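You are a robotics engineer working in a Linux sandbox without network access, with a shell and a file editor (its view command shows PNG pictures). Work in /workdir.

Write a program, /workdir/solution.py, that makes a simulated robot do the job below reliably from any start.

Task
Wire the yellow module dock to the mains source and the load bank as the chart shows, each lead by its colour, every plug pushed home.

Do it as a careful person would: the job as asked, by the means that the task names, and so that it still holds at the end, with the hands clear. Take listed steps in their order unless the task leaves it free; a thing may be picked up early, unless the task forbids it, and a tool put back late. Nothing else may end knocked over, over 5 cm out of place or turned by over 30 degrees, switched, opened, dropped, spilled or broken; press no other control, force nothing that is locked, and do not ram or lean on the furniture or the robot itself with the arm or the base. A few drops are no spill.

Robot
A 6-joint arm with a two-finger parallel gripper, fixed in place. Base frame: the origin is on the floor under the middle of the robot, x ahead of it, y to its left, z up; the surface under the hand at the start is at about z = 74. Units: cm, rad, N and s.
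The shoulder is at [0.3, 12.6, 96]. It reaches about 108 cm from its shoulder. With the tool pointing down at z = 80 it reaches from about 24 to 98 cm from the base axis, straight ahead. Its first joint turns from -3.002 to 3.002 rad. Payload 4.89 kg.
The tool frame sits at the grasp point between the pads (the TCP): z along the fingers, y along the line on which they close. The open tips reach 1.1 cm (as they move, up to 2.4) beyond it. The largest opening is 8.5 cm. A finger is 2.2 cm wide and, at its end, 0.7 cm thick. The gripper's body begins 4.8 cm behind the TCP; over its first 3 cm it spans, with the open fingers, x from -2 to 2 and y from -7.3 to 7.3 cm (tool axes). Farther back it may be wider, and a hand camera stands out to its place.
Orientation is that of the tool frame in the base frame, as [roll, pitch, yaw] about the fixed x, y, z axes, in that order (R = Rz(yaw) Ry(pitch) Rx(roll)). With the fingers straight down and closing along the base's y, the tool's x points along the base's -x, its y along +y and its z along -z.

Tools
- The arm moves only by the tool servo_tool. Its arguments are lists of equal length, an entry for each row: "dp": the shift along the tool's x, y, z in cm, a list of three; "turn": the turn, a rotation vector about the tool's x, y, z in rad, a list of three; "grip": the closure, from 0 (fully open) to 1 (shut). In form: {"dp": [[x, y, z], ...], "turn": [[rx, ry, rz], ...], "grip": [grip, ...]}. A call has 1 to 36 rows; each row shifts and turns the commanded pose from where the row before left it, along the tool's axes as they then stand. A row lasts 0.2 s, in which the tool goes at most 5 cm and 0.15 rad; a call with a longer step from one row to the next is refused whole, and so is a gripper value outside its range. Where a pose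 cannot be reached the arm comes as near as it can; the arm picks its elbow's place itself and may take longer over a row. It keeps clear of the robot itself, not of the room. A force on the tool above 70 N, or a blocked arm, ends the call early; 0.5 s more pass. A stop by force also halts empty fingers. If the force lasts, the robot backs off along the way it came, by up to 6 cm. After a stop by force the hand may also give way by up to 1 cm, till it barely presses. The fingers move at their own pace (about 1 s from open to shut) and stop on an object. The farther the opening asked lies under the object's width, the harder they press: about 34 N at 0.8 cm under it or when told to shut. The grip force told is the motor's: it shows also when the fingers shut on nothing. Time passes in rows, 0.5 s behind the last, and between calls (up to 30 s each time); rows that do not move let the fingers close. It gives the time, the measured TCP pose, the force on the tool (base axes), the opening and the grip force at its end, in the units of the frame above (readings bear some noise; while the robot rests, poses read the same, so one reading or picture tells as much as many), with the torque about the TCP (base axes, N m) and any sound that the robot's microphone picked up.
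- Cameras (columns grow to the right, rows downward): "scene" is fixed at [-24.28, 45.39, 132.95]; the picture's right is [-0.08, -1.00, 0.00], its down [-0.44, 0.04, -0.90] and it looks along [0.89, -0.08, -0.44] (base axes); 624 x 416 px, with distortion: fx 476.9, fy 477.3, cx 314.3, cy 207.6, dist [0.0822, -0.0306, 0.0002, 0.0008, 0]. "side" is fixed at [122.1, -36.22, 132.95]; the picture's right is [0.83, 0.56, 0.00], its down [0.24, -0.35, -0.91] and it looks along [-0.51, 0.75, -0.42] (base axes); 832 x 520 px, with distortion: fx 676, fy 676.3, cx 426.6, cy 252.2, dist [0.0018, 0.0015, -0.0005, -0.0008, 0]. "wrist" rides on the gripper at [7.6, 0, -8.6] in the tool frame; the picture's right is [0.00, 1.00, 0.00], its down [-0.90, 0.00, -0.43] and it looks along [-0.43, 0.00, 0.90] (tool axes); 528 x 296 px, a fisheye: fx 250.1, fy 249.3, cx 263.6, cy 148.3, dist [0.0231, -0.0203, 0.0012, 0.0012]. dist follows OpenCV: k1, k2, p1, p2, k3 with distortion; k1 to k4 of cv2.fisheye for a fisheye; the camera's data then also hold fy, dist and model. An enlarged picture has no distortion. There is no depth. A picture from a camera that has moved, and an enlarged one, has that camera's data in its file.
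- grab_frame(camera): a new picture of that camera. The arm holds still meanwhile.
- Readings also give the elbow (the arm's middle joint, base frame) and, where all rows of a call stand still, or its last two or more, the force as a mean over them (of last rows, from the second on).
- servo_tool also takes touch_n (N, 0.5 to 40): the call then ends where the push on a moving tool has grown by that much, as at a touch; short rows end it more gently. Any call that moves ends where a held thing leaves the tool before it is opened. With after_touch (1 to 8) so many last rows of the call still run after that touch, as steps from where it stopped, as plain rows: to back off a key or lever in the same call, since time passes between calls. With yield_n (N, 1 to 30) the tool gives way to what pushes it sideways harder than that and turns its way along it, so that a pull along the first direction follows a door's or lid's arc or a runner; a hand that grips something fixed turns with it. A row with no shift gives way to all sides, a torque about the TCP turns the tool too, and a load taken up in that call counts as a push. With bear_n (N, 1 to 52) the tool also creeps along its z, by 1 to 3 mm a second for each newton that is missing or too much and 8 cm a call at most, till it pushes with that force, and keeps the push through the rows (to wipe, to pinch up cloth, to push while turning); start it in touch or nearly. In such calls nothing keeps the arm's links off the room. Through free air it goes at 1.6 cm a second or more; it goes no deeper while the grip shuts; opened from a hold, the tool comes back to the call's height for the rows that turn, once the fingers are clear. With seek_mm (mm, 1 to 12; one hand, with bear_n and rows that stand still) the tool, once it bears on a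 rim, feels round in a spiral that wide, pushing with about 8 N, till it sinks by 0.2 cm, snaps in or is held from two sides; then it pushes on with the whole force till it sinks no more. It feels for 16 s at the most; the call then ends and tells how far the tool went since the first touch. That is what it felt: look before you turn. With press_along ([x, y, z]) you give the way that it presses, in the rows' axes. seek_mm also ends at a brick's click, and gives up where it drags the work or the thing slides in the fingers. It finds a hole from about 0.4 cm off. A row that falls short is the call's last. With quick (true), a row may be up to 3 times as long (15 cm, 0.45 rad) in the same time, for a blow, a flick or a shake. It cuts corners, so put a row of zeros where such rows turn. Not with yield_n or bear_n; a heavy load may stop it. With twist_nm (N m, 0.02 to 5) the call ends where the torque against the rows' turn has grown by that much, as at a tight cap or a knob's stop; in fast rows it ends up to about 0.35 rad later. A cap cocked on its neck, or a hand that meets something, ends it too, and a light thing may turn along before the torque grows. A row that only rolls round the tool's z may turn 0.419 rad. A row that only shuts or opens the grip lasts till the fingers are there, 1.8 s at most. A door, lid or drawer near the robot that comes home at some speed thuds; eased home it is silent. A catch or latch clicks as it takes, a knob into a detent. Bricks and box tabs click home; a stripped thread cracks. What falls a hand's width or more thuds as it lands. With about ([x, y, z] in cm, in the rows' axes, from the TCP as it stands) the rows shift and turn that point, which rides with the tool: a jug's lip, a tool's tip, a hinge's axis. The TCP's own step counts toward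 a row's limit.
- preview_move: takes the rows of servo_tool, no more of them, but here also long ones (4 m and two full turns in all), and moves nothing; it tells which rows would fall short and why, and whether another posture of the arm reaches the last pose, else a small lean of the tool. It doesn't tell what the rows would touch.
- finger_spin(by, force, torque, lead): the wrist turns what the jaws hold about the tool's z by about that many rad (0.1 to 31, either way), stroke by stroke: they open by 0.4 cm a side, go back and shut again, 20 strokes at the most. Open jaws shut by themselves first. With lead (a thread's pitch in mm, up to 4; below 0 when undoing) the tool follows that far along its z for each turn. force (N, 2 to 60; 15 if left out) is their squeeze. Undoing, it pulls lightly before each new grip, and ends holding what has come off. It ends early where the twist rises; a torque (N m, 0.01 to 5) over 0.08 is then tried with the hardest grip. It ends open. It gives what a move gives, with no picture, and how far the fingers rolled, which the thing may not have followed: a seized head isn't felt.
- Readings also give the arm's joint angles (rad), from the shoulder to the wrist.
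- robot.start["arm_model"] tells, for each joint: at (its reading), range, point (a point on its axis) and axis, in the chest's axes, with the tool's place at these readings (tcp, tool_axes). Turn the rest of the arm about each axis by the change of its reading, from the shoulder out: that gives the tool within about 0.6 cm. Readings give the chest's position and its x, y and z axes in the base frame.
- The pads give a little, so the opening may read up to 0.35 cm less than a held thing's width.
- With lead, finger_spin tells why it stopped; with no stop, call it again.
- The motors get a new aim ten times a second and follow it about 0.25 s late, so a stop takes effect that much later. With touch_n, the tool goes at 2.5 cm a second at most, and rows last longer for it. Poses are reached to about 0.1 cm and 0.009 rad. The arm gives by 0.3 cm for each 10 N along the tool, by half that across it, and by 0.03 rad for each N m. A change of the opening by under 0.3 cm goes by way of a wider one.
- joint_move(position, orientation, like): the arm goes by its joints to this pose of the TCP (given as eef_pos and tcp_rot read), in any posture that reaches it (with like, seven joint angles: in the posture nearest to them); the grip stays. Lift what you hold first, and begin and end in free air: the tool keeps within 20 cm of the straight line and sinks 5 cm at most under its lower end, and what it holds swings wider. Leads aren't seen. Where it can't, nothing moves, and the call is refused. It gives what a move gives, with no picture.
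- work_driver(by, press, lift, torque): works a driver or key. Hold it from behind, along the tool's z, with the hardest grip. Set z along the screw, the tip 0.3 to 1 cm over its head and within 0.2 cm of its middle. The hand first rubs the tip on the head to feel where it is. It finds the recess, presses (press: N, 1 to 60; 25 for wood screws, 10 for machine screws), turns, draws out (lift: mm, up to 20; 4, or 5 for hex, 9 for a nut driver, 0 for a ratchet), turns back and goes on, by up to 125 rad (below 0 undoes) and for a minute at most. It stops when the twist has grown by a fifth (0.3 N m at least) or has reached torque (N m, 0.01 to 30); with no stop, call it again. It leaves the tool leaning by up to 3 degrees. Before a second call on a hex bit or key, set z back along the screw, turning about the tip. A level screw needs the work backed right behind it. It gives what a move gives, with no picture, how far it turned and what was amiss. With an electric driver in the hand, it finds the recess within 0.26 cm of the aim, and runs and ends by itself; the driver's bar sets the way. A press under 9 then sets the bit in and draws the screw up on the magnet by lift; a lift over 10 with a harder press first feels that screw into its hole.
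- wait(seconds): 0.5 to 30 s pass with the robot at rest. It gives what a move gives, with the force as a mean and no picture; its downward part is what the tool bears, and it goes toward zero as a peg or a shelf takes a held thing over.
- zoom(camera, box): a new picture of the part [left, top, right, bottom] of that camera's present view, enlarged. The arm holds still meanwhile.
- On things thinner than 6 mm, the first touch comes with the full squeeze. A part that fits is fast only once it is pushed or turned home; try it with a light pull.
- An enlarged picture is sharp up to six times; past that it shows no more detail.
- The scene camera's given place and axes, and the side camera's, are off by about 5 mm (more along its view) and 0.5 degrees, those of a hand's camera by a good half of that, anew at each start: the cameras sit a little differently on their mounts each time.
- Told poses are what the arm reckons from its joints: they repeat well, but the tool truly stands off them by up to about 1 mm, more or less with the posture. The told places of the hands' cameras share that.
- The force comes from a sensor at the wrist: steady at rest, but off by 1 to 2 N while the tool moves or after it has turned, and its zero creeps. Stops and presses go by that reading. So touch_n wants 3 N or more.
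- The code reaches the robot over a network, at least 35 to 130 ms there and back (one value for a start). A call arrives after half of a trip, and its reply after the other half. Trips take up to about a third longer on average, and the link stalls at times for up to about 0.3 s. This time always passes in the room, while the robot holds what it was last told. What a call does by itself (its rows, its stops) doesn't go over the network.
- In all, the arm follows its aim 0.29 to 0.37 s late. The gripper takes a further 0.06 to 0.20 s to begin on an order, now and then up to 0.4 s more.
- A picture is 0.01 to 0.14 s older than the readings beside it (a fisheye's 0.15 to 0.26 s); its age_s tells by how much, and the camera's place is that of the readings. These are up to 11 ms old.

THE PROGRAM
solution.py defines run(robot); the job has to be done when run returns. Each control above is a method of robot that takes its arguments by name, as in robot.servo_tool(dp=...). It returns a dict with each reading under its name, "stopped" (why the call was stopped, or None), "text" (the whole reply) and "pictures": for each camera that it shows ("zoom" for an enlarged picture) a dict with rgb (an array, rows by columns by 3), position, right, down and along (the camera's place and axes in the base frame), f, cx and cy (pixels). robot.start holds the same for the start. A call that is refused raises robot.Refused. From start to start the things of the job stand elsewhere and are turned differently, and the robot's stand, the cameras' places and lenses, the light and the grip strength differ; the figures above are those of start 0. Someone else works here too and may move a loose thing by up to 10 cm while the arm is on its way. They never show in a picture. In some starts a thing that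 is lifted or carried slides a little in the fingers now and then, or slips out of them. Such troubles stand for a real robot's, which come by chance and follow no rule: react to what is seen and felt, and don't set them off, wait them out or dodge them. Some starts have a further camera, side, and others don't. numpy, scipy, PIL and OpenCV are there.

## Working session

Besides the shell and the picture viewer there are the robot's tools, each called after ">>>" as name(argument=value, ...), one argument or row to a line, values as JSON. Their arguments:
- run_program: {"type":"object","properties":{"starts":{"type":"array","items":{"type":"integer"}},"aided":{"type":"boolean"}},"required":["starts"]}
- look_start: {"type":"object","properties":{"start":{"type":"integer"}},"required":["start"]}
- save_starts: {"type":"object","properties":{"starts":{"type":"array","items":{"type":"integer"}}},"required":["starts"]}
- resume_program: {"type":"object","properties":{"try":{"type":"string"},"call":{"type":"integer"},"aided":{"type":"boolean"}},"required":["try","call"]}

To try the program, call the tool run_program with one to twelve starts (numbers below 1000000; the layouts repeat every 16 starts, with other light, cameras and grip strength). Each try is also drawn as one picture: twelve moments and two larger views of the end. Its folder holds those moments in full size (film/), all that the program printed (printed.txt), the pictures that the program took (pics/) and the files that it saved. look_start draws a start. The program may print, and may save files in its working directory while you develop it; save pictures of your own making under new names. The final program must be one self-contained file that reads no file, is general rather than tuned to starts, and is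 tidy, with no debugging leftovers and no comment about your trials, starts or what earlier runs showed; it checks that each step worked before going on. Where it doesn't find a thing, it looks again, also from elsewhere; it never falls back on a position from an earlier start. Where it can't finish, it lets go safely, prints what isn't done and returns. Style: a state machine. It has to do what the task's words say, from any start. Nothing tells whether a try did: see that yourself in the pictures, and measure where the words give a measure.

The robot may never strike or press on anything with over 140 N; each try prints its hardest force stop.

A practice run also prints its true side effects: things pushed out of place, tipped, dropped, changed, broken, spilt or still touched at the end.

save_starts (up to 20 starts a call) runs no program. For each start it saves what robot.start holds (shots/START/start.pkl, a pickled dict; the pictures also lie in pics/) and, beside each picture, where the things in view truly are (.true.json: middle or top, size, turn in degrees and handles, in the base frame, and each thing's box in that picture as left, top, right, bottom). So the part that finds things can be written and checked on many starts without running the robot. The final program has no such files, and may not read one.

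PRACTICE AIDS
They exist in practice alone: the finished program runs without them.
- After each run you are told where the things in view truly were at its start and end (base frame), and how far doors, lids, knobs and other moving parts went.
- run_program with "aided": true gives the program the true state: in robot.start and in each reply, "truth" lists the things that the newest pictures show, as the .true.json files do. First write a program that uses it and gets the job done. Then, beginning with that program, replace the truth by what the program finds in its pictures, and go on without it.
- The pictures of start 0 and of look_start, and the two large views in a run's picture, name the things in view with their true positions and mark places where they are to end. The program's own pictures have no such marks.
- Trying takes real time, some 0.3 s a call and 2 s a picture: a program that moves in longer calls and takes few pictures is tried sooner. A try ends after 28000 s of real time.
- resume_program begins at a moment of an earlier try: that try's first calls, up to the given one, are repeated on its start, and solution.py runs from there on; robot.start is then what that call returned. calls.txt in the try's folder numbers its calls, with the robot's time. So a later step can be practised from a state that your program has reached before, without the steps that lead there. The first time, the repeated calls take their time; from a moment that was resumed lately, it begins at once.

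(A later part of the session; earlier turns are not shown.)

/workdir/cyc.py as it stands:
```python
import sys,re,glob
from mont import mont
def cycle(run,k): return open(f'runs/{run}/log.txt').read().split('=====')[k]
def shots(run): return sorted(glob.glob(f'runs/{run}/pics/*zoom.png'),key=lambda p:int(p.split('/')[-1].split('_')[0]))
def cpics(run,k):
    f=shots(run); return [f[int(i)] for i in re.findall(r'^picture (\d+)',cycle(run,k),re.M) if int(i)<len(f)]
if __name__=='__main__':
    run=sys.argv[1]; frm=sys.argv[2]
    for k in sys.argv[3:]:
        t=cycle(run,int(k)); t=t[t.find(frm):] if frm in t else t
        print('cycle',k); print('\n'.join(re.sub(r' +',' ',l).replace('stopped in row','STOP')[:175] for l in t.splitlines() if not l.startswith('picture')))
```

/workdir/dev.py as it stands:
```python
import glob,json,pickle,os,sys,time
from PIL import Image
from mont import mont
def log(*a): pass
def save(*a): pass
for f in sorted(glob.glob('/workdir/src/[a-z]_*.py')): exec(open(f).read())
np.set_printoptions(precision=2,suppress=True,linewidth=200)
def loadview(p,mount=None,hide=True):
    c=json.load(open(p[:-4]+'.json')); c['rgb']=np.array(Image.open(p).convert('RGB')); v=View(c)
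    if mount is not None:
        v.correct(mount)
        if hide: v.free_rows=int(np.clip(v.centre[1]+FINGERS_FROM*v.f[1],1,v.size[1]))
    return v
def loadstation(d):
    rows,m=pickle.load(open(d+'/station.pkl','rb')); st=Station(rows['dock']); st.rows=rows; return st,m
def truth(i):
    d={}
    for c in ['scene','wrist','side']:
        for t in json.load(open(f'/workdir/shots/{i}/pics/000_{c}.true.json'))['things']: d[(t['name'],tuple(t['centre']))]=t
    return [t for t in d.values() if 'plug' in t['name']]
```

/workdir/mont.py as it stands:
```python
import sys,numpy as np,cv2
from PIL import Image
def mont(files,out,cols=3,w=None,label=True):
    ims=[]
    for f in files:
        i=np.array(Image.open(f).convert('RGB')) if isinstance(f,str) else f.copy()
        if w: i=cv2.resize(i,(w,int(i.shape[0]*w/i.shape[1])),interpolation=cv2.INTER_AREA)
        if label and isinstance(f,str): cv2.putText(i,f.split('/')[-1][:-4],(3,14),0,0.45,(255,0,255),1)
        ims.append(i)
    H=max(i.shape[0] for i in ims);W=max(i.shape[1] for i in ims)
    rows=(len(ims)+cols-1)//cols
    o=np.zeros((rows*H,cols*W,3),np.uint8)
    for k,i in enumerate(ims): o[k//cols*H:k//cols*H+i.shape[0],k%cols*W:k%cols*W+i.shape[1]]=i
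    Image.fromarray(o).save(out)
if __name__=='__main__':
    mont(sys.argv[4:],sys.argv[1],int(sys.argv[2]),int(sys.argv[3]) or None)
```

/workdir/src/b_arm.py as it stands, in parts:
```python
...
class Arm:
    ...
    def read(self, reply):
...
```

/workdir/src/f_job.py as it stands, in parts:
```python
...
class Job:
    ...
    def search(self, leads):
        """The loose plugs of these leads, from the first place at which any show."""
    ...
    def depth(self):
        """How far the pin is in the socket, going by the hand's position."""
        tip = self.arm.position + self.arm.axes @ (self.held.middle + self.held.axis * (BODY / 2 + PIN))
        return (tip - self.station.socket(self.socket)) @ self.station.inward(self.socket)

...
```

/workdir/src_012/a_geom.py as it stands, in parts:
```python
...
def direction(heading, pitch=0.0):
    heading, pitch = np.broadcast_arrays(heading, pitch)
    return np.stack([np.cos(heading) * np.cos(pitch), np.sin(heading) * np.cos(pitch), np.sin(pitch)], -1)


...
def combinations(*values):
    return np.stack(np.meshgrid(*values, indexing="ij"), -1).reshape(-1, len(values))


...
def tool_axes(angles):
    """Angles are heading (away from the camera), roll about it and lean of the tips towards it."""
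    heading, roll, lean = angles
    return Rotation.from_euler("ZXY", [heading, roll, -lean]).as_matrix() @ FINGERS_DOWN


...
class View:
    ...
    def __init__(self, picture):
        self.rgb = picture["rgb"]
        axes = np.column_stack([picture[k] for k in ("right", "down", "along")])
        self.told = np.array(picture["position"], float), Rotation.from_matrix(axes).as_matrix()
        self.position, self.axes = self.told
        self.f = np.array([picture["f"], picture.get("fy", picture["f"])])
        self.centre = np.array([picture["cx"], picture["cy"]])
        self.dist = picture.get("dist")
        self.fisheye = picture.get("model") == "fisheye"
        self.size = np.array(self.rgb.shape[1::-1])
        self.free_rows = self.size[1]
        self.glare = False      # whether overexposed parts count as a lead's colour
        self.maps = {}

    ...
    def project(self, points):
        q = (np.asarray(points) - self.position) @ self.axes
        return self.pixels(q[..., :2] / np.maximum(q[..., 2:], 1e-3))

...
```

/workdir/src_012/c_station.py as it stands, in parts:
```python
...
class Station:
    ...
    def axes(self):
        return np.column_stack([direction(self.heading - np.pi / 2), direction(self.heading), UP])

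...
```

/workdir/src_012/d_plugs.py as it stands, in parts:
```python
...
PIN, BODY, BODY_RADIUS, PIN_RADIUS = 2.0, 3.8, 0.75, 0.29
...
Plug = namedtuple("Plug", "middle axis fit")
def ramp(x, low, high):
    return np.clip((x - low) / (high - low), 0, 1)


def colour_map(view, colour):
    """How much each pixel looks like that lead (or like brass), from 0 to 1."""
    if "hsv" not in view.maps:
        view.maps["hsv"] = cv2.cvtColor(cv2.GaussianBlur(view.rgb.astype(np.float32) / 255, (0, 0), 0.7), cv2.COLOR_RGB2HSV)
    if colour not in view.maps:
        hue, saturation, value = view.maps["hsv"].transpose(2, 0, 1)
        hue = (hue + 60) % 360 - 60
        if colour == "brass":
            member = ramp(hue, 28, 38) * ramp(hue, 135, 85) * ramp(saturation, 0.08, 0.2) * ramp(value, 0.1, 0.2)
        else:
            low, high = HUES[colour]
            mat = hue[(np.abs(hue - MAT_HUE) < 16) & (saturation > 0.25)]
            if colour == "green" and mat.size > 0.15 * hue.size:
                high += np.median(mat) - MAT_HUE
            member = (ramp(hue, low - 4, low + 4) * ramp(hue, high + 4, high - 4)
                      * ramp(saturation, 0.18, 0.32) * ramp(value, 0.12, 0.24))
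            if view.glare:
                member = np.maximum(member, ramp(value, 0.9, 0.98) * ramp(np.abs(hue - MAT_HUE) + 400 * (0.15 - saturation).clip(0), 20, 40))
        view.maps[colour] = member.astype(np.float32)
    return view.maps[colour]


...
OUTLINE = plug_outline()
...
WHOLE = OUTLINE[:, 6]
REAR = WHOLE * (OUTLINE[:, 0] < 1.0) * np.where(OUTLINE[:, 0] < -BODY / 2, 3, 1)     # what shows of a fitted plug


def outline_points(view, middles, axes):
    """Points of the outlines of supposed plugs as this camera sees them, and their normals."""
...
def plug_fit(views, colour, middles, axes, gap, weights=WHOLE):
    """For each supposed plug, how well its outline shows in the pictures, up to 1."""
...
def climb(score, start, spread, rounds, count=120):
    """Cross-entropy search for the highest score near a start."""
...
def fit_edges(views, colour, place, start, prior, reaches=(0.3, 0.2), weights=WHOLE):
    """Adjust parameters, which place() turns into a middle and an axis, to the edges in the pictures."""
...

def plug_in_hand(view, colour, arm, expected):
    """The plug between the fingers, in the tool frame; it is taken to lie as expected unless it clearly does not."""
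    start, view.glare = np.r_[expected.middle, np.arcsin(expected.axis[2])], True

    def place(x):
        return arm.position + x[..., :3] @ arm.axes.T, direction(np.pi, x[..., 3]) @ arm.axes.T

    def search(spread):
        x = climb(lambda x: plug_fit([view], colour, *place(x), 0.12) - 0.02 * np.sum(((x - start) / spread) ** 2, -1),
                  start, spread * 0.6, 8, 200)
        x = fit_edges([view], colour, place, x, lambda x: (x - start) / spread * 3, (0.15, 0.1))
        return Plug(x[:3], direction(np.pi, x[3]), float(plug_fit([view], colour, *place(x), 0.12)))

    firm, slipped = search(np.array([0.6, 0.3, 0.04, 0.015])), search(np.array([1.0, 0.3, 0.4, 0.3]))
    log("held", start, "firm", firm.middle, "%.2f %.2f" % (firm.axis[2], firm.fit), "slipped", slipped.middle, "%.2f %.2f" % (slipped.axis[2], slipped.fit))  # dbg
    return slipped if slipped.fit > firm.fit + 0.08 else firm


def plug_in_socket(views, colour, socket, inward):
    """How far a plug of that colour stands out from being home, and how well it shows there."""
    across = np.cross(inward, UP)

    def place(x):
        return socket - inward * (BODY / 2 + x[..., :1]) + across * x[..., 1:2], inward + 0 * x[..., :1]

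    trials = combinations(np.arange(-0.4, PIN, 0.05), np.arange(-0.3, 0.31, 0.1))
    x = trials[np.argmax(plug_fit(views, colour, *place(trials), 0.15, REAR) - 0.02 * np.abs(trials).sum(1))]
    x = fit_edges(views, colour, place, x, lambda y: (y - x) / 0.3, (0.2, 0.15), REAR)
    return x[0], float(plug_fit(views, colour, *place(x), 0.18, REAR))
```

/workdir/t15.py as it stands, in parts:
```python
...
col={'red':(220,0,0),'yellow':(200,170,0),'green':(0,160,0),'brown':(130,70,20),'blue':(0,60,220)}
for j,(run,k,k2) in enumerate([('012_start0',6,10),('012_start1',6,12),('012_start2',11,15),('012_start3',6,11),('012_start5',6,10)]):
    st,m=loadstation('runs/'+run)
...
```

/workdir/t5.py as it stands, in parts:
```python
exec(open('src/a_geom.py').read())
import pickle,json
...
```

View /workdir/pics/m.png

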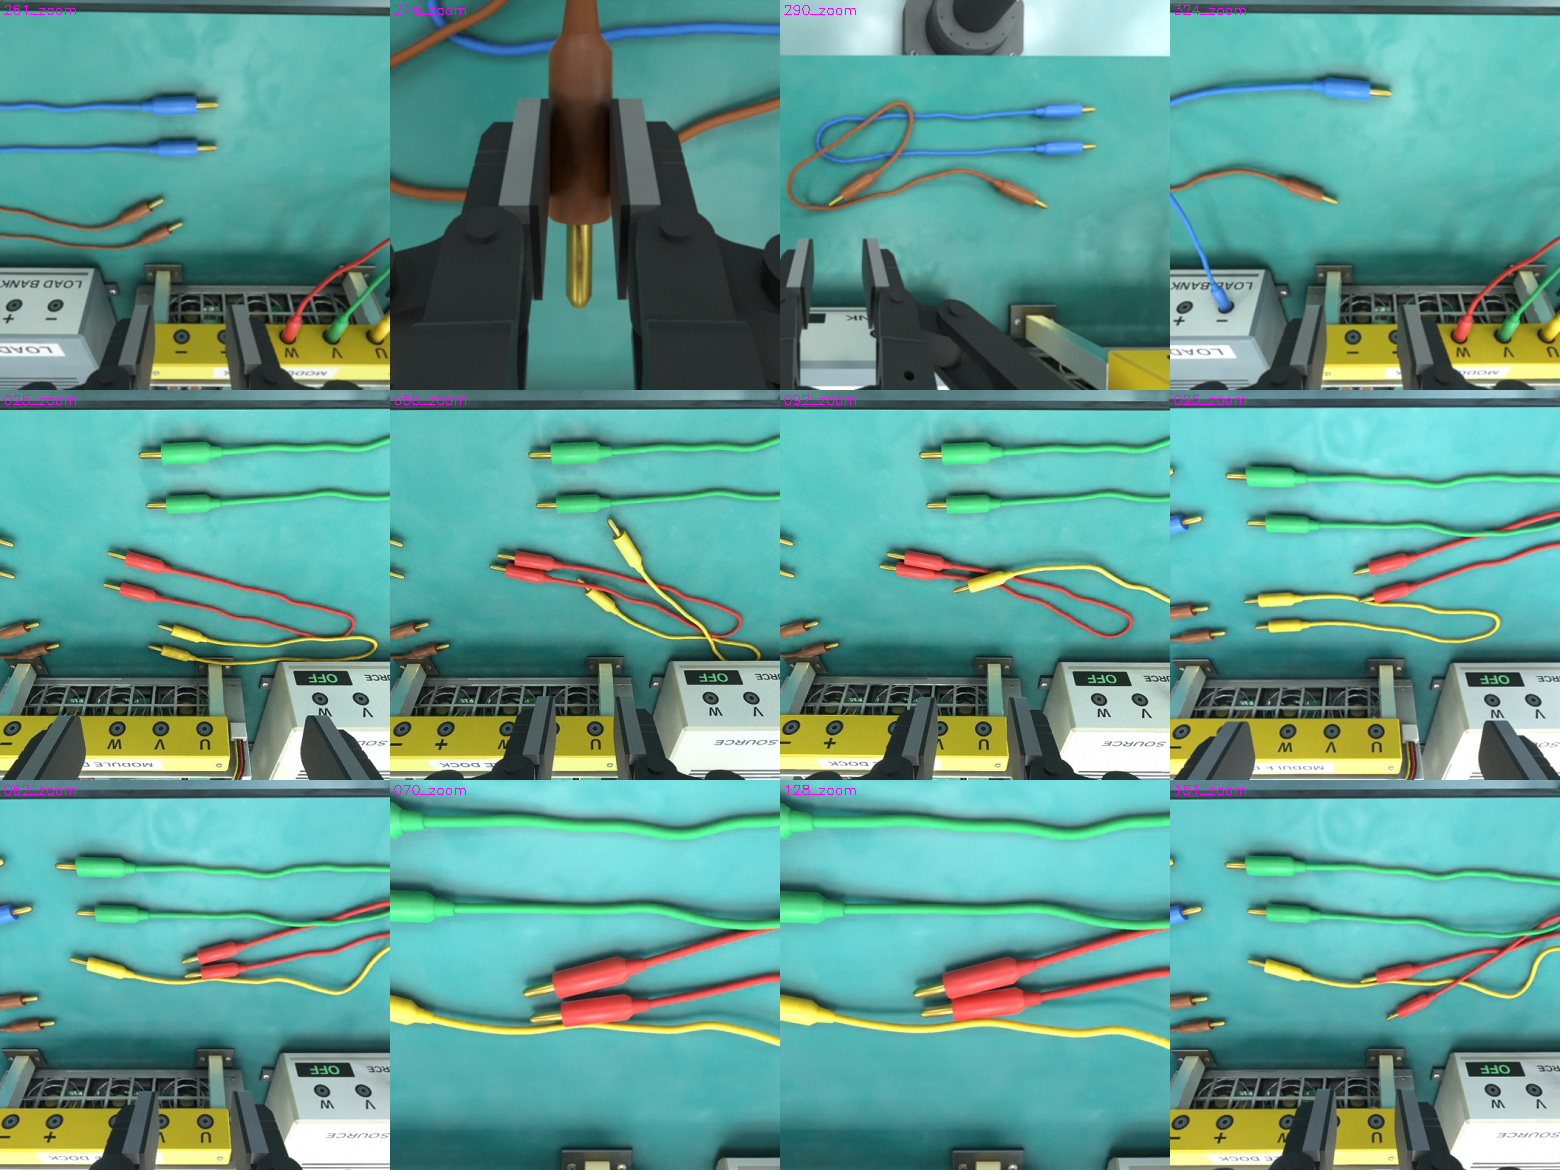

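```bash
cd /workdir && python3 cyc.py 014_start14 "-- SET" 8 | cut -c1-160; python3 cyc.py 014_start14 "xxx" 9 | head -9 | cut -c1-170; python3 cyc.py 014_start6 "hover" 2 3 4| cut -c1-160; python3 cyc.py 014_start2 "hover" 6| cut -c1-160
```

```text
cycle 8
-- SET_DOWN brown ('load', '+')
place [ 38.61 -14.89 2.82] [ 0.79 0. -0.44]
move 495.3 [79.42 12.85 78.86] [ 0.79 0. -0.44] err [-0.09 0.01 0.03] F [-0.14 0.04 0.22] w 1.44 snap 
move 497.2 [79.42 12.85 76.86] [ 0.79 0. -0.44] err [0.02 0.04 0.48] F [ 0.2 0.6 -0.6] w 1.44 snap STOP 6: the force on the tool changed by
move 498.7 [79.44 12.89 77.34] [ 0.79 0. -0.44] err [-0.02 0.01 0.07] F [-0.02 -0.33 0.16] w 2.46 snap 
move 506.2 [84.28 17.74 91.87] [ 0.79 0. -0.44] err [-0.02 0.02 -0.02] F [-1.02 0.02 0.2 ] w 2.46 snap 
cycle 9
 CHOOSE brown ('load', '+')
move 507.6 [84.26 17.76 91.85] [ 0.79 0. -0.44] err [-0.01 0. 0. ] F [ 0.01 -0.02 0.02] w 2.46 snap 
move 508.8 [ 84.25 17.76 110.03] [ 0.79 0. -0.44] err [ -0.11 -0.04 -17.06] F [-0.2 0. -0.2] w 2.46 snap 
move 509.7 [ 55.64 42.92 102.66] [ 0.79 -0.35 -0.1 ] err [ 28.34 -25.29 -8.68] F [ 0.5 -0.4 0.3] w 2.46 snap 
move 510.8 [ 52.13 24.56 101.81] [0.79 0. 0.42] err [31.73 -6.98 -6.87] F [ 0.2 -0.1 0. ] w 2.46 snap 
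move 511.8 [ 70.46 28.19 102.66] [ 0.79 0.35 -0.1 ] err [ 13.24 -10.68 -6.75] F [0. 0. 0.1] w 2.46 snap 
plug brown [ 16.95 -13.55 -0.11] [-0.89 0.45 0.06] fit 1.00 None ['blue'] 13.1
plug brown [ 36.58 -14.14 1.31] [0.82 0.57 0.04] fit 0.95 (0.0, 'firm') [] 10.6
cycle 2
hover [-0.06 -0. 0. ] 0.00 fit 1.00
move 120.4 [39.71 42.27 78.37] [-0.5 0. 0.22] err [-0.01 -0.01 0.02] F [0.2 0.3 0.2] w 2.32 snap 
move 122.2 [40.06 42.09 76.61] [-0.5 0. 0.22] err [-0.1 0.04 0.54] F [-0.2 -0.9 0.5] w 2.32 snap STOP 6: the force on the tool changed by
move 123.4 [39.96 42.13 77.15] [-0.5 0.01 0.22] err [0. 0.01 0. ] F [-0.04 -0.27 0.67] w 2.32 snap 
move 130.9 [36.94 43.73 92.78] [-0.5 0.01 0.22] err [-0.03 0.04 -0.03] F [-0.11 0.17 -0.31] w 2.32 snap 
cycle 3
hover [-0.02 -0.02 0. ] 0.01 fit 1.00
move 175.1 [46.01 41.84 78.45] [-0.63 -0.2 0.02] err [ 0.07 -0.01 0. ] F [ 0.2 -0.4 0.1] w 1.52 snap 
move 176.9 [45.82 41.54 76.69] [-0.63 -0.2 0.02] err [0.03 0.02 0.27] F [0.01 0.58 4.33] w 1.52 snap STOP 7: the force on the tool changed by
move 178.6 [45.85 41.56 76.96] [-0.63 -0.2 0.02] err [ 0. -0.02 0.05] F [-0.73 -1.18 1.38] w 0.52 snap 
-- SET_DOWN red ('source', 'W')
place [-16.38 -6.96 3.05] [ 0.27 -0.2 -0. ]
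move 181.3 [46.05 50.08 78.99] [ 0.27 -0.2 -0. ] err [-0.16 -8.49 -1.72] F [ 0.6 -0.5 2.9] w 0.0 snap STOP 2: the force on the tool changed by
move 183.0 [45.89 41.59 77.27] [-0.63 -0.2 0.02] err [ 0. -0.01 0. ] F [-0.08 0.17 0.45] w 2.4 snap 
move 190.5 [47.6 44.36 92.93] [-0.63 -0.2 0.02] err [-0.08 -0.05 -0.05] F [-0.24 0.14 -0.26] w 2.4 snap 
cycle 4
hover [-0.07 0.03 0. ] -0.00 fit 0.99
move 241.4 [40.35 41.98 78.14] [2.64 0. 0.58] err [ 0.02 0.02 -0.03] F [ 0.2 -0.3 0. ] w 1.48 snap 
move 243.5 [39.48 42.46 76.64] [2.64 0. 0.58] err [ 0.01 -0.04 0.03] F [-0.47 0.22 1.48] w 1.48 snap 
move 245.6 [39.49 42.42 76.67] [2.65 0. 0.58] err [0. 0. 0.03] F [-1.07 0.12 1.19] w 0.84 snap 
-- SET_DOWN red ('source', 'W')
place [-19.6 -9.7 2.79] [2.65 0. 0.6 ]
move 251.8 [41.84 50.4 78.74] [2.65 0. 0.6 ] err [-0.05 0.09 -0.04] F [ 0.29 -0.81 -0.24] w 0.84 snap 
move 253.7 [41.84 50.4 76.74] [2.65 0. 0.6 ] err [ 0. -0.04 0.03] F [-0.09 0.05 0.23] w 0.84 snap 
move 255.3 [41.84 50.36 76.77] [2.65 0. 0.6 ] err [0. 0. 0.] F [-0.03 -0.07 0. ] w 2.4 snap 
move 262.8 [49.83 46.09 89.96] [2.65 0. 0.6 ] err [ 0.08 -0.01 -0.04] F [-0.08 0.46 -0.78] w 2.4 snap 
cycle 6
hover [ 0.04 -0.11 -0. ] 0.00 fit 1.00
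move 388.4 [48.6 47.83 78.51] [-0.94 0. 0.3 ] err [-0.01 -0.05 0.03] F [ 0.1 -0.8 -0.1] w 3.14 snap 
move 390.4 [48.92 47.4 76.79] [-0.94 0. 0.3 ] err [-0.07 0.08 0.22] F [0.72 1.28 4.24] w 3.14 snap STOP 7: the force on the tool changed by
move 392.0 [48.85 47.48 77.01] [-0.94 -0. 0.3 ] err [-0.13 -0.07 0.83] F [-1.48 -1.73 5.12] w 0.64 snap STOP 2: the force on the tool changed by
-- SET_DOWN yellow ('dock', 'U')
place [-10.33 -20.16 3.76] [-0.64 -0. 0.31]
move 397.2 [44.33 40.14 79.85] [-0.64 -0. 0.31] err [ 1.74 2.38 -0.82] F [4.2 1.1 3.9] w 0.35 snap STOP 9: the force on the tool changed by
move 399.4 [46.07 42.52 79.03] [-0.72 -0. 0.31] err [-0.03 -0.04 -0.04] F [0.07 0.03 0.18] w 2.37 snap 
move 406.9 [42.35 45.65 94.23] [-0.72 -0. 0.31] err [-0.09 0.07 -0.2 ] F [0.27 0.42 0.1 ] w 2.37 snap 
```

```bash
cd /workdir && cat > t16.py <<'E'
from dev import *
from cyc import shots
import re
def arr(s): return np.array([float(x) for x in s.split()])
def held_cases(pats=('012','014')):
    out=[]
    for d in sorted(sum([glob.glob(f'runs/{p}_start*') for p in pats],[])):
        run=d[5:]; f=shots(run); st,m=loadstation(d)
        for k,sg in enumerate(open(d+'/log.txt').read().split('=====')):
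            h=re.search(r'^move \S+ \[(.*?)\] \[(.*?)\] err \[(.*?)\].* w (\S+).*\npicture (\d+)\nheld \[(.*?)\]',sg,re.M)
            if not h: continue
            colour=re.search(r'-- CARRY (\w+)',sg).group(1)
            v=loadview(f[int(h.group(5))],m,False); v.glare=True
            class A: pass
            a=A(); pos,ax=v.told
            # tool pose from logged aim + err
            a.position=arr(h.group(1))+arr(h.group(3)); a.axes=tool_axes(arr(h.group(2)))
            out.append(dict(run=run,k=k,view=v,colour=colour,arm=a,exp=arr(h.group(6)),w=float(h.group(4)),file=f[int(h.group(5))],pokes=re.findall(r'^poke (.*)',sg,re.M),pushed=re.findall(r'^pushed.*(depth.*)',sg,re.M),held=re.search(r'^held.*(firm.*)',sg,re.M).group(1),turn=(re.findall(r'^close.* t(-?\d\.\d+)',sg,re.M) or ['0'])[0]))
    return out
def overlay(c,x,col,img=None):
    v,a=c['view'],c['arm']; img=v.rgb.copy() if img is None else img
    pts,_=outline_points(v,a.position+a.axes@x[:3],a.axes@direction(np.pi,x[3]))
    for p in v.project(pts): cv2.circle(img,tuple(int(round(q)) for q in p),3,col,-1)
    return img
if __name__=='__main__':
    C=held_cases(); print(len(C),C[0]['view'].rgb.shape,C[0]['view'].f)
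    ims=[]
    for c in [c for c in C if (c['run'],c['k']) in [('014_start14',8),('014_start4',11),('014_start8',11),('014_start6',11),('012_start2',6),('012_start0',1),('012_start3',9),('014_start4',2)]]:
        n=arr(re.sub(r'[\[\]a-z]',' ',c['held'])); print(c['run'],c['k'],c['exp'],c['held'],c['w'],c['pokes'])
        im=overlay(c,n[:4],(255,0,255)); im=overlay(c,n[5:9],(255,255,255),im); H,W=im.shape[:2]; ims.append(im[:,W//4:3*W//4])
    mont(ims,'pics/m.png',4,390)
E
python3 t16.py
```

```text
123 (528, 528, 3) [807.7 807.7]
012_start0 1 [-0.49 -0.    2.06  0.09] firm [-0.39 -0.11  2.06] 0.09 0.83 slipped [-0.4  -0.12  2.13] 0.06 0.82 1.48 ['(0, 0) depth 1.08']
012_start2 6 [-1.    0.    2.39  0.3 ] firm [-1.04  0.05  2.39] 0.29 0.64 slipped [-0.97  0.05  2.41] 0.20 0.82 1.44 ['(0, 0) depth 1.07']
012_start3 9 [-0.5   0.    2.01  0.1 ] firm [-0.6   0.    2.01] 0.10 0.39 slipped [-0.55 -0.02  2.  ] 0.10 0.43 1.44 []
014_start14 8 [-0.01  0.    1.87  0.01] firm [ 0.2  -0.12  1.87] 0.01 0.57 slipped [ 0.27 -0.12  2.03] -0.43 0.69 1.44 []
014_start4 2 [-0.94  0.    2.29  0.3 ] firm [-0.89 -0.19  2.29] 0.29 0.52 slipped [-0.76 -0.2   2.32] 0.14 0.76 1.45 ['(0, 0) depth 1.20']
014_start4 11 [-0.43 -0.    1.99  0.21] firm [-0.7  -0.18  1.98] 0.20 0.50 slipped [-0.5  -0.19  2.  ] -0.00 0.70 1.48 ['(0, 0) depth 1.16']
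014_start6 11 [0.28 0.   2.64 0.5 ] firm [ 0.23 -0.12  2.64] 0.48 0.35 slipped [ 0.93 -0.14  2.69] 0.77 0.53 1.44 []
014_start8 11 [-0.46  0.    2.01  0.2 ] firm [-1.07 -0.01  2.01] 0.20 0.47 slipped [-1.06  0.    1.98] 0.22 0.45 1.52 ['(0, 0) depth 1.05']
```

View /workdir/pics/m.png

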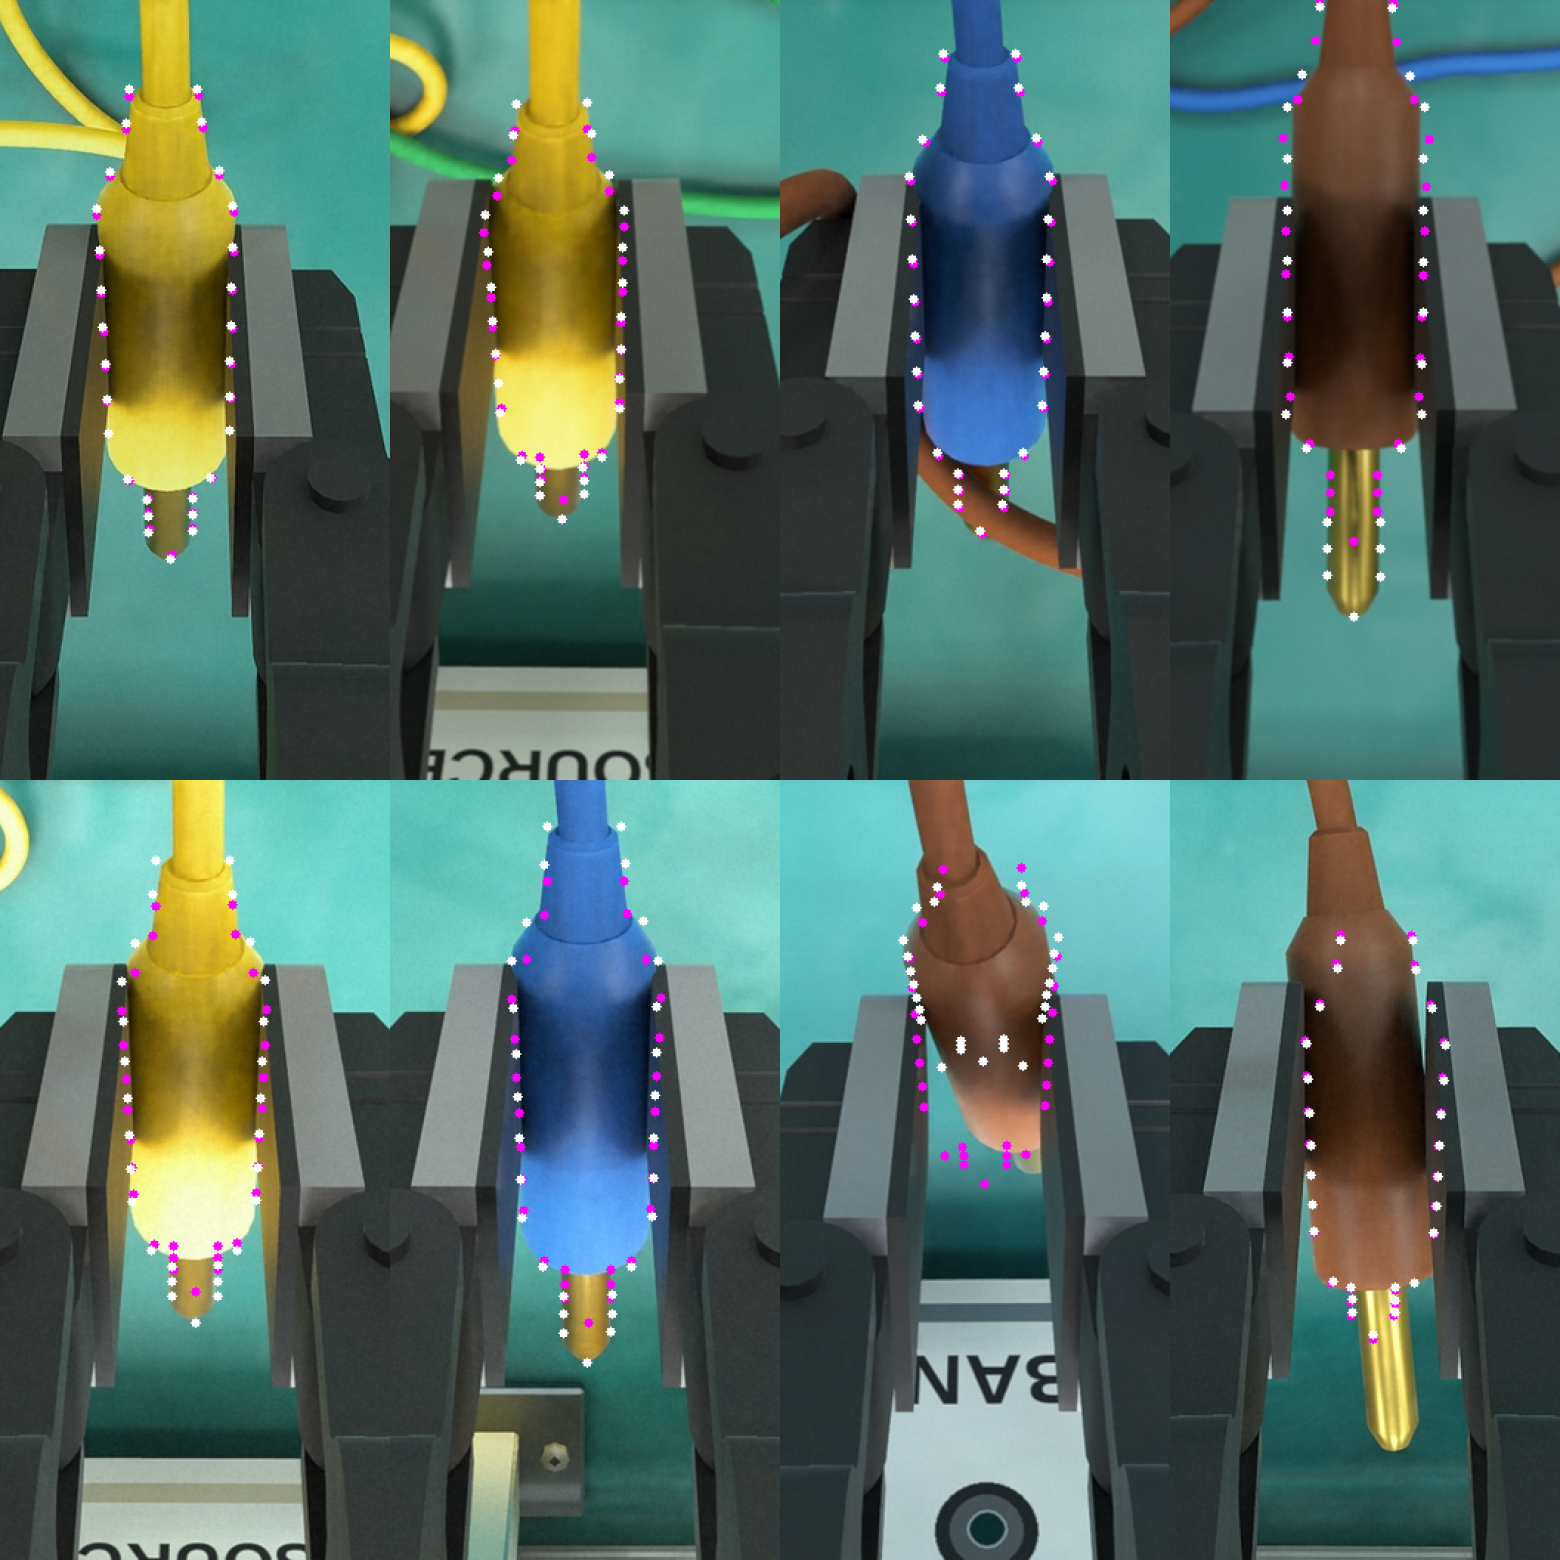

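```bash
cd /workdir && python3 - <<'E'
s=open('src/d_plugs.py').read()
old=s[s.index('def plug_in_hand'):s.index('def plug_in_socket')]
s=s.replace(old,'''def plug_in_hand(view, colour, arm, expected):
    """The plug between the fingers, in the tool frame; it may have slid and swivelled since the grasp."""
    view.close_up = True
    pitch = np.arcsin(expected.axis[2])
    pinched = expected.middle - expected.axis * expected.middle[0] / expected.axis[0]

    def pose(x):
        """x: how far the plug's middle is ahead of the pads' middle, shifts along y and z, pitch and yaw."""
        axis = direction(np.pi + x[..., 4], x[..., 3])
        return pinched + x[..., :3] * [0, 1, 1] + x[..., :1] * axis, axis

    def place(x):
        middle, axis = pose(x)
        return arm.position + middle @ arm.axes.T, axis @ arm.axes.T

    def score(x, gap):
        return plug_fit([view], colour, *place(x), gap, GRIPPED) - 0.02 * np.sum(((x - start) / spread) ** 2, -1)

    start, spread = np.array([(expected.middle - pinched) @ expected.axis, 0, 0, pitch, 0]), np.array([0.8, 0.3, 0.15, 0.5, 0.1])
    trials = start + combinations(np.arange(-1.2, 1.21, 0.1), [-0.16, 0, 0.16], [0], np.arange(-1.1, 0.61, 0.05), [-0.08, 0, 0.08])
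    rough = climb(lambda x: score(x, 0.12), trials[score(trials, 0.16).argmax()], [0.1, 0.08, 0.1, 0.05, 0.03], 5)
    x = fit_edges([view], colour, place, rough, lambda x: (x - [rough[0], 0, 0, rough[3], 0]) / [0.3, 0.2, 0.05, 0.1, 0.03], (0.15, 0.1), GRIPPED)
    plug = Plug(*pose(x), float(plug_fit([view], colour, *place(x), 0.12, GRIPPED)))
    log("held", start, "->", x, "fit %.2f" % plug.fit)  # dbg
    return plug


''')
s=s.replace('''     # what shows of a fitted plug
''','''     # what shows of a fitted plug
GRIPPED = WHOLE * np.where(np.abs(OUTLINE[:, 0]) < BODY / 2, 0.3, 1)                # the pads hide its flanks
''')
s=s.replace('''                      * ramp(saturation, 0.18, 0.32) * ramp(value, 0.12, 0.24))
            if view.glare:''','''                      * ramp(saturation, 0.18, 0.32) * ramp(value * (2 if view.close_up else 1), 0.12, 0.24))
            if view.close_up:''')
open('src/d_plugs.py','w').write(s)
s=open('src/a_geom.py').read()
s=s.replace("self.glare = False      # whether overexposed parts count as a lead's colour","self.close_up = False   # whether glare and deep shade count as a lead's colour")
open('src/a_geom.py','w').write(s)
E
cat > t17.py <<'E'
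from t16 import *
C=held_cases(); R=[]
for c in C:
    e=c['exp']; c['view'].maps={}; t=time.time()
    p=plug_in_hand(c['view'],c['colour'],c['arm'],Plug(e[:3],direction(np.pi,e[3]),1)); c['p']=p
    tip=p.middle+p.axis*3.9-(e[:3]+direction(np.pi,e[3])*3.9)
    R.append(np.r_[p.middle-e[:3],np.arcsin(p.axis[2])-e[3],-p.axis[1],p.fit,tip])
R=np.array(R); print(time.time()-t)
print('median',np.median(R,0)); print('mad',1.48*np.median(abs(R-np.median(R,0)),0)); print('fit pct',np.percentile(R[:,5],[0,2,5,10,25,50,75]))
for run in sorted({c['run'] for c in C}): print(run,'dpitch',R[[c['run']==run for c in C],3],'y %.2f'%np.median(R[[c['run']==run for c in C],1]))
ims=[]
for i in np.argsort(R[:,5])[:12]:
    c=C[i]; v,a,p=c['view'],c['arm'],c['p']; img=v.rgb.copy(); print(c['run'],c['k'],R[i],c['pokes'])
    for q in v.project(outline_points(v,a.position+a.axes@p.middle,a.axes@p.axis)[0]): cv2.circle(img,tuple(int(round(x)) for x in q),2,(255,0,255),-1)
    ims.append(img[:,132:396])
mont(ims,'pics/m.png',6,260)
E
python3 t17.py
```

```text
0.13515472412109375
median [ 0.12 -0.07 -0.02 -0.02 -0.    0.92  0.1  -0.06 -0.12]
mad [0.16 0.1  0.03 0.01 0.01 0.04 0.16 0.12 0.05]
fit pct [0.39 0.6  0.66 0.75 0.87 0.92 0.94]
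012_start0 dpitch [-0.03 -0.01 -0.04 -0.02  0.05 -0.03 -0.03 -0.03 -0.03 -0.02] y -0.10
012_start1 dpitch [-0.02 -0.08 -0.04 -0.02 -0.02 -0.03 -0.03 -0.02 -0.03 -0.04] y 0.02
012_start2 dpitch [-0.23 -0.09 -0.23 -0.01 -0.03 -0.02 -0.02 -0.02 -0.04 -0.03] y 0.04
012_start3 dpitch [-0.03 -0.01 -0.02 -0.01 -0.02 -0.03 -0.03 -0.02  0.01 -0.05 -0.04] y 0.03
012_start4 dpitch [-0.08 -0.02 -0.03 -0.04 -0.01  0.   -0.01 -0.01 -0.02] y -0.20
012_start5 dpitch [-0.04 -0.01 -0.05 -0.01 -0.03 -0.02 -0.04 -0.02 -0.02 -0.02] y -0.05
014_start14 dpitch [-0.02 -0.04 -0.03 -0.02 -0.06 -0.02 -1.11 -0.03 -0.03 -0.14 -0.08] y -0.12
014_start2 dpitch [-0.22 -0.03 -0.03 -0.02 -0.03 -0.01 -0.02 -0.02 -0.02 -0.06] y 0.02
014_start4 dpitch [-0.13 -0.02 -0.   -0.01 -0.04 -0.02 -0.02 -0.02 -0.04 -0.2 ] y -0.20
014_start6 dpitch [-0.01 -0.02 -0.02 -0.02 -0.02 -0.04  0.17 -0.02 -0.02 -0.03 -0.02] y -0.10
014_start8 dpitch [-0.05 -0.02 -0.02 -0.02 -0.01 -0.02 -0.63 -0.01 -0.02 -0.03 -0.02] y -0.13
014_start9 dpitch [-0.03 -0.06 -0.04 -0.03 -0.02 -0.05 -0.01 -0.02 -0.01 -0.02] y -0.04
014_start6 11 [ 0.41 -0.11 -0.4   0.17 -0.05  0.39  0.79  0.07  0.16] []
012_start0 5 [ 0.25 -0.07 -0.04  0.05  0.01  0.58  0.29 -0.11  0.14] ['(0, 0) depth 1.12']
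012_start3 9 [-0.11  0.02  0.02  0.01  0.    0.59 -0.1   0.01  0.05] []
012_start2 1 [ 0.34  0.04 -0.04 -0.23 -0.    0.61  0.44  0.04 -0.93] ['(0, 0) depth 1.09']
012_start4 11 [ 0.12 -0.15 -0.03  0.    0.04  0.61  0.13 -0.3  -0.02] ['(0, 0) depth 1.09']
012_start4 1 [ 0.12 -0.22 -0.06 -0.08  0.    0.62  0.07 -0.23 -0.36] ['(0, 0) depth 1.14']
014_start14 1 [ 0.19 -0.17 -0.12 -0.02  0.04  0.65  0.15 -0.33 -0.2 ] ['(0, 0) depth 1.08']
014_start9 8 [ 0.27 -0.   -0.11 -0.01 -0.02  0.68  0.26  0.09 -0.15] ['(0, 0) depth 1.18']
014_start2 1 [ 0.27 -0.01 -0.03 -0.22 -0.01  0.69  0.37  0.03 -0.9 ] ['(0, 0) depth 1.09']
014_start9 7 [ 0.46 -0.04 -0.05 -0.05  0.01  0.7   0.44 -0.06 -0.25] ['(0, 0) depth 1.14']
012_start1 5 [-0.18 -0.01 -0.01 -0.02  0.01  0.73 -0.18 -0.05 -0.09] ['(0, 0) depth 1.13']
014_start4 4 [ 0.2  -0.19 -0.04 -0.    0.01  0.75  0.2  -0.23 -0.05] ['(0, 0) depth 1.14']
```

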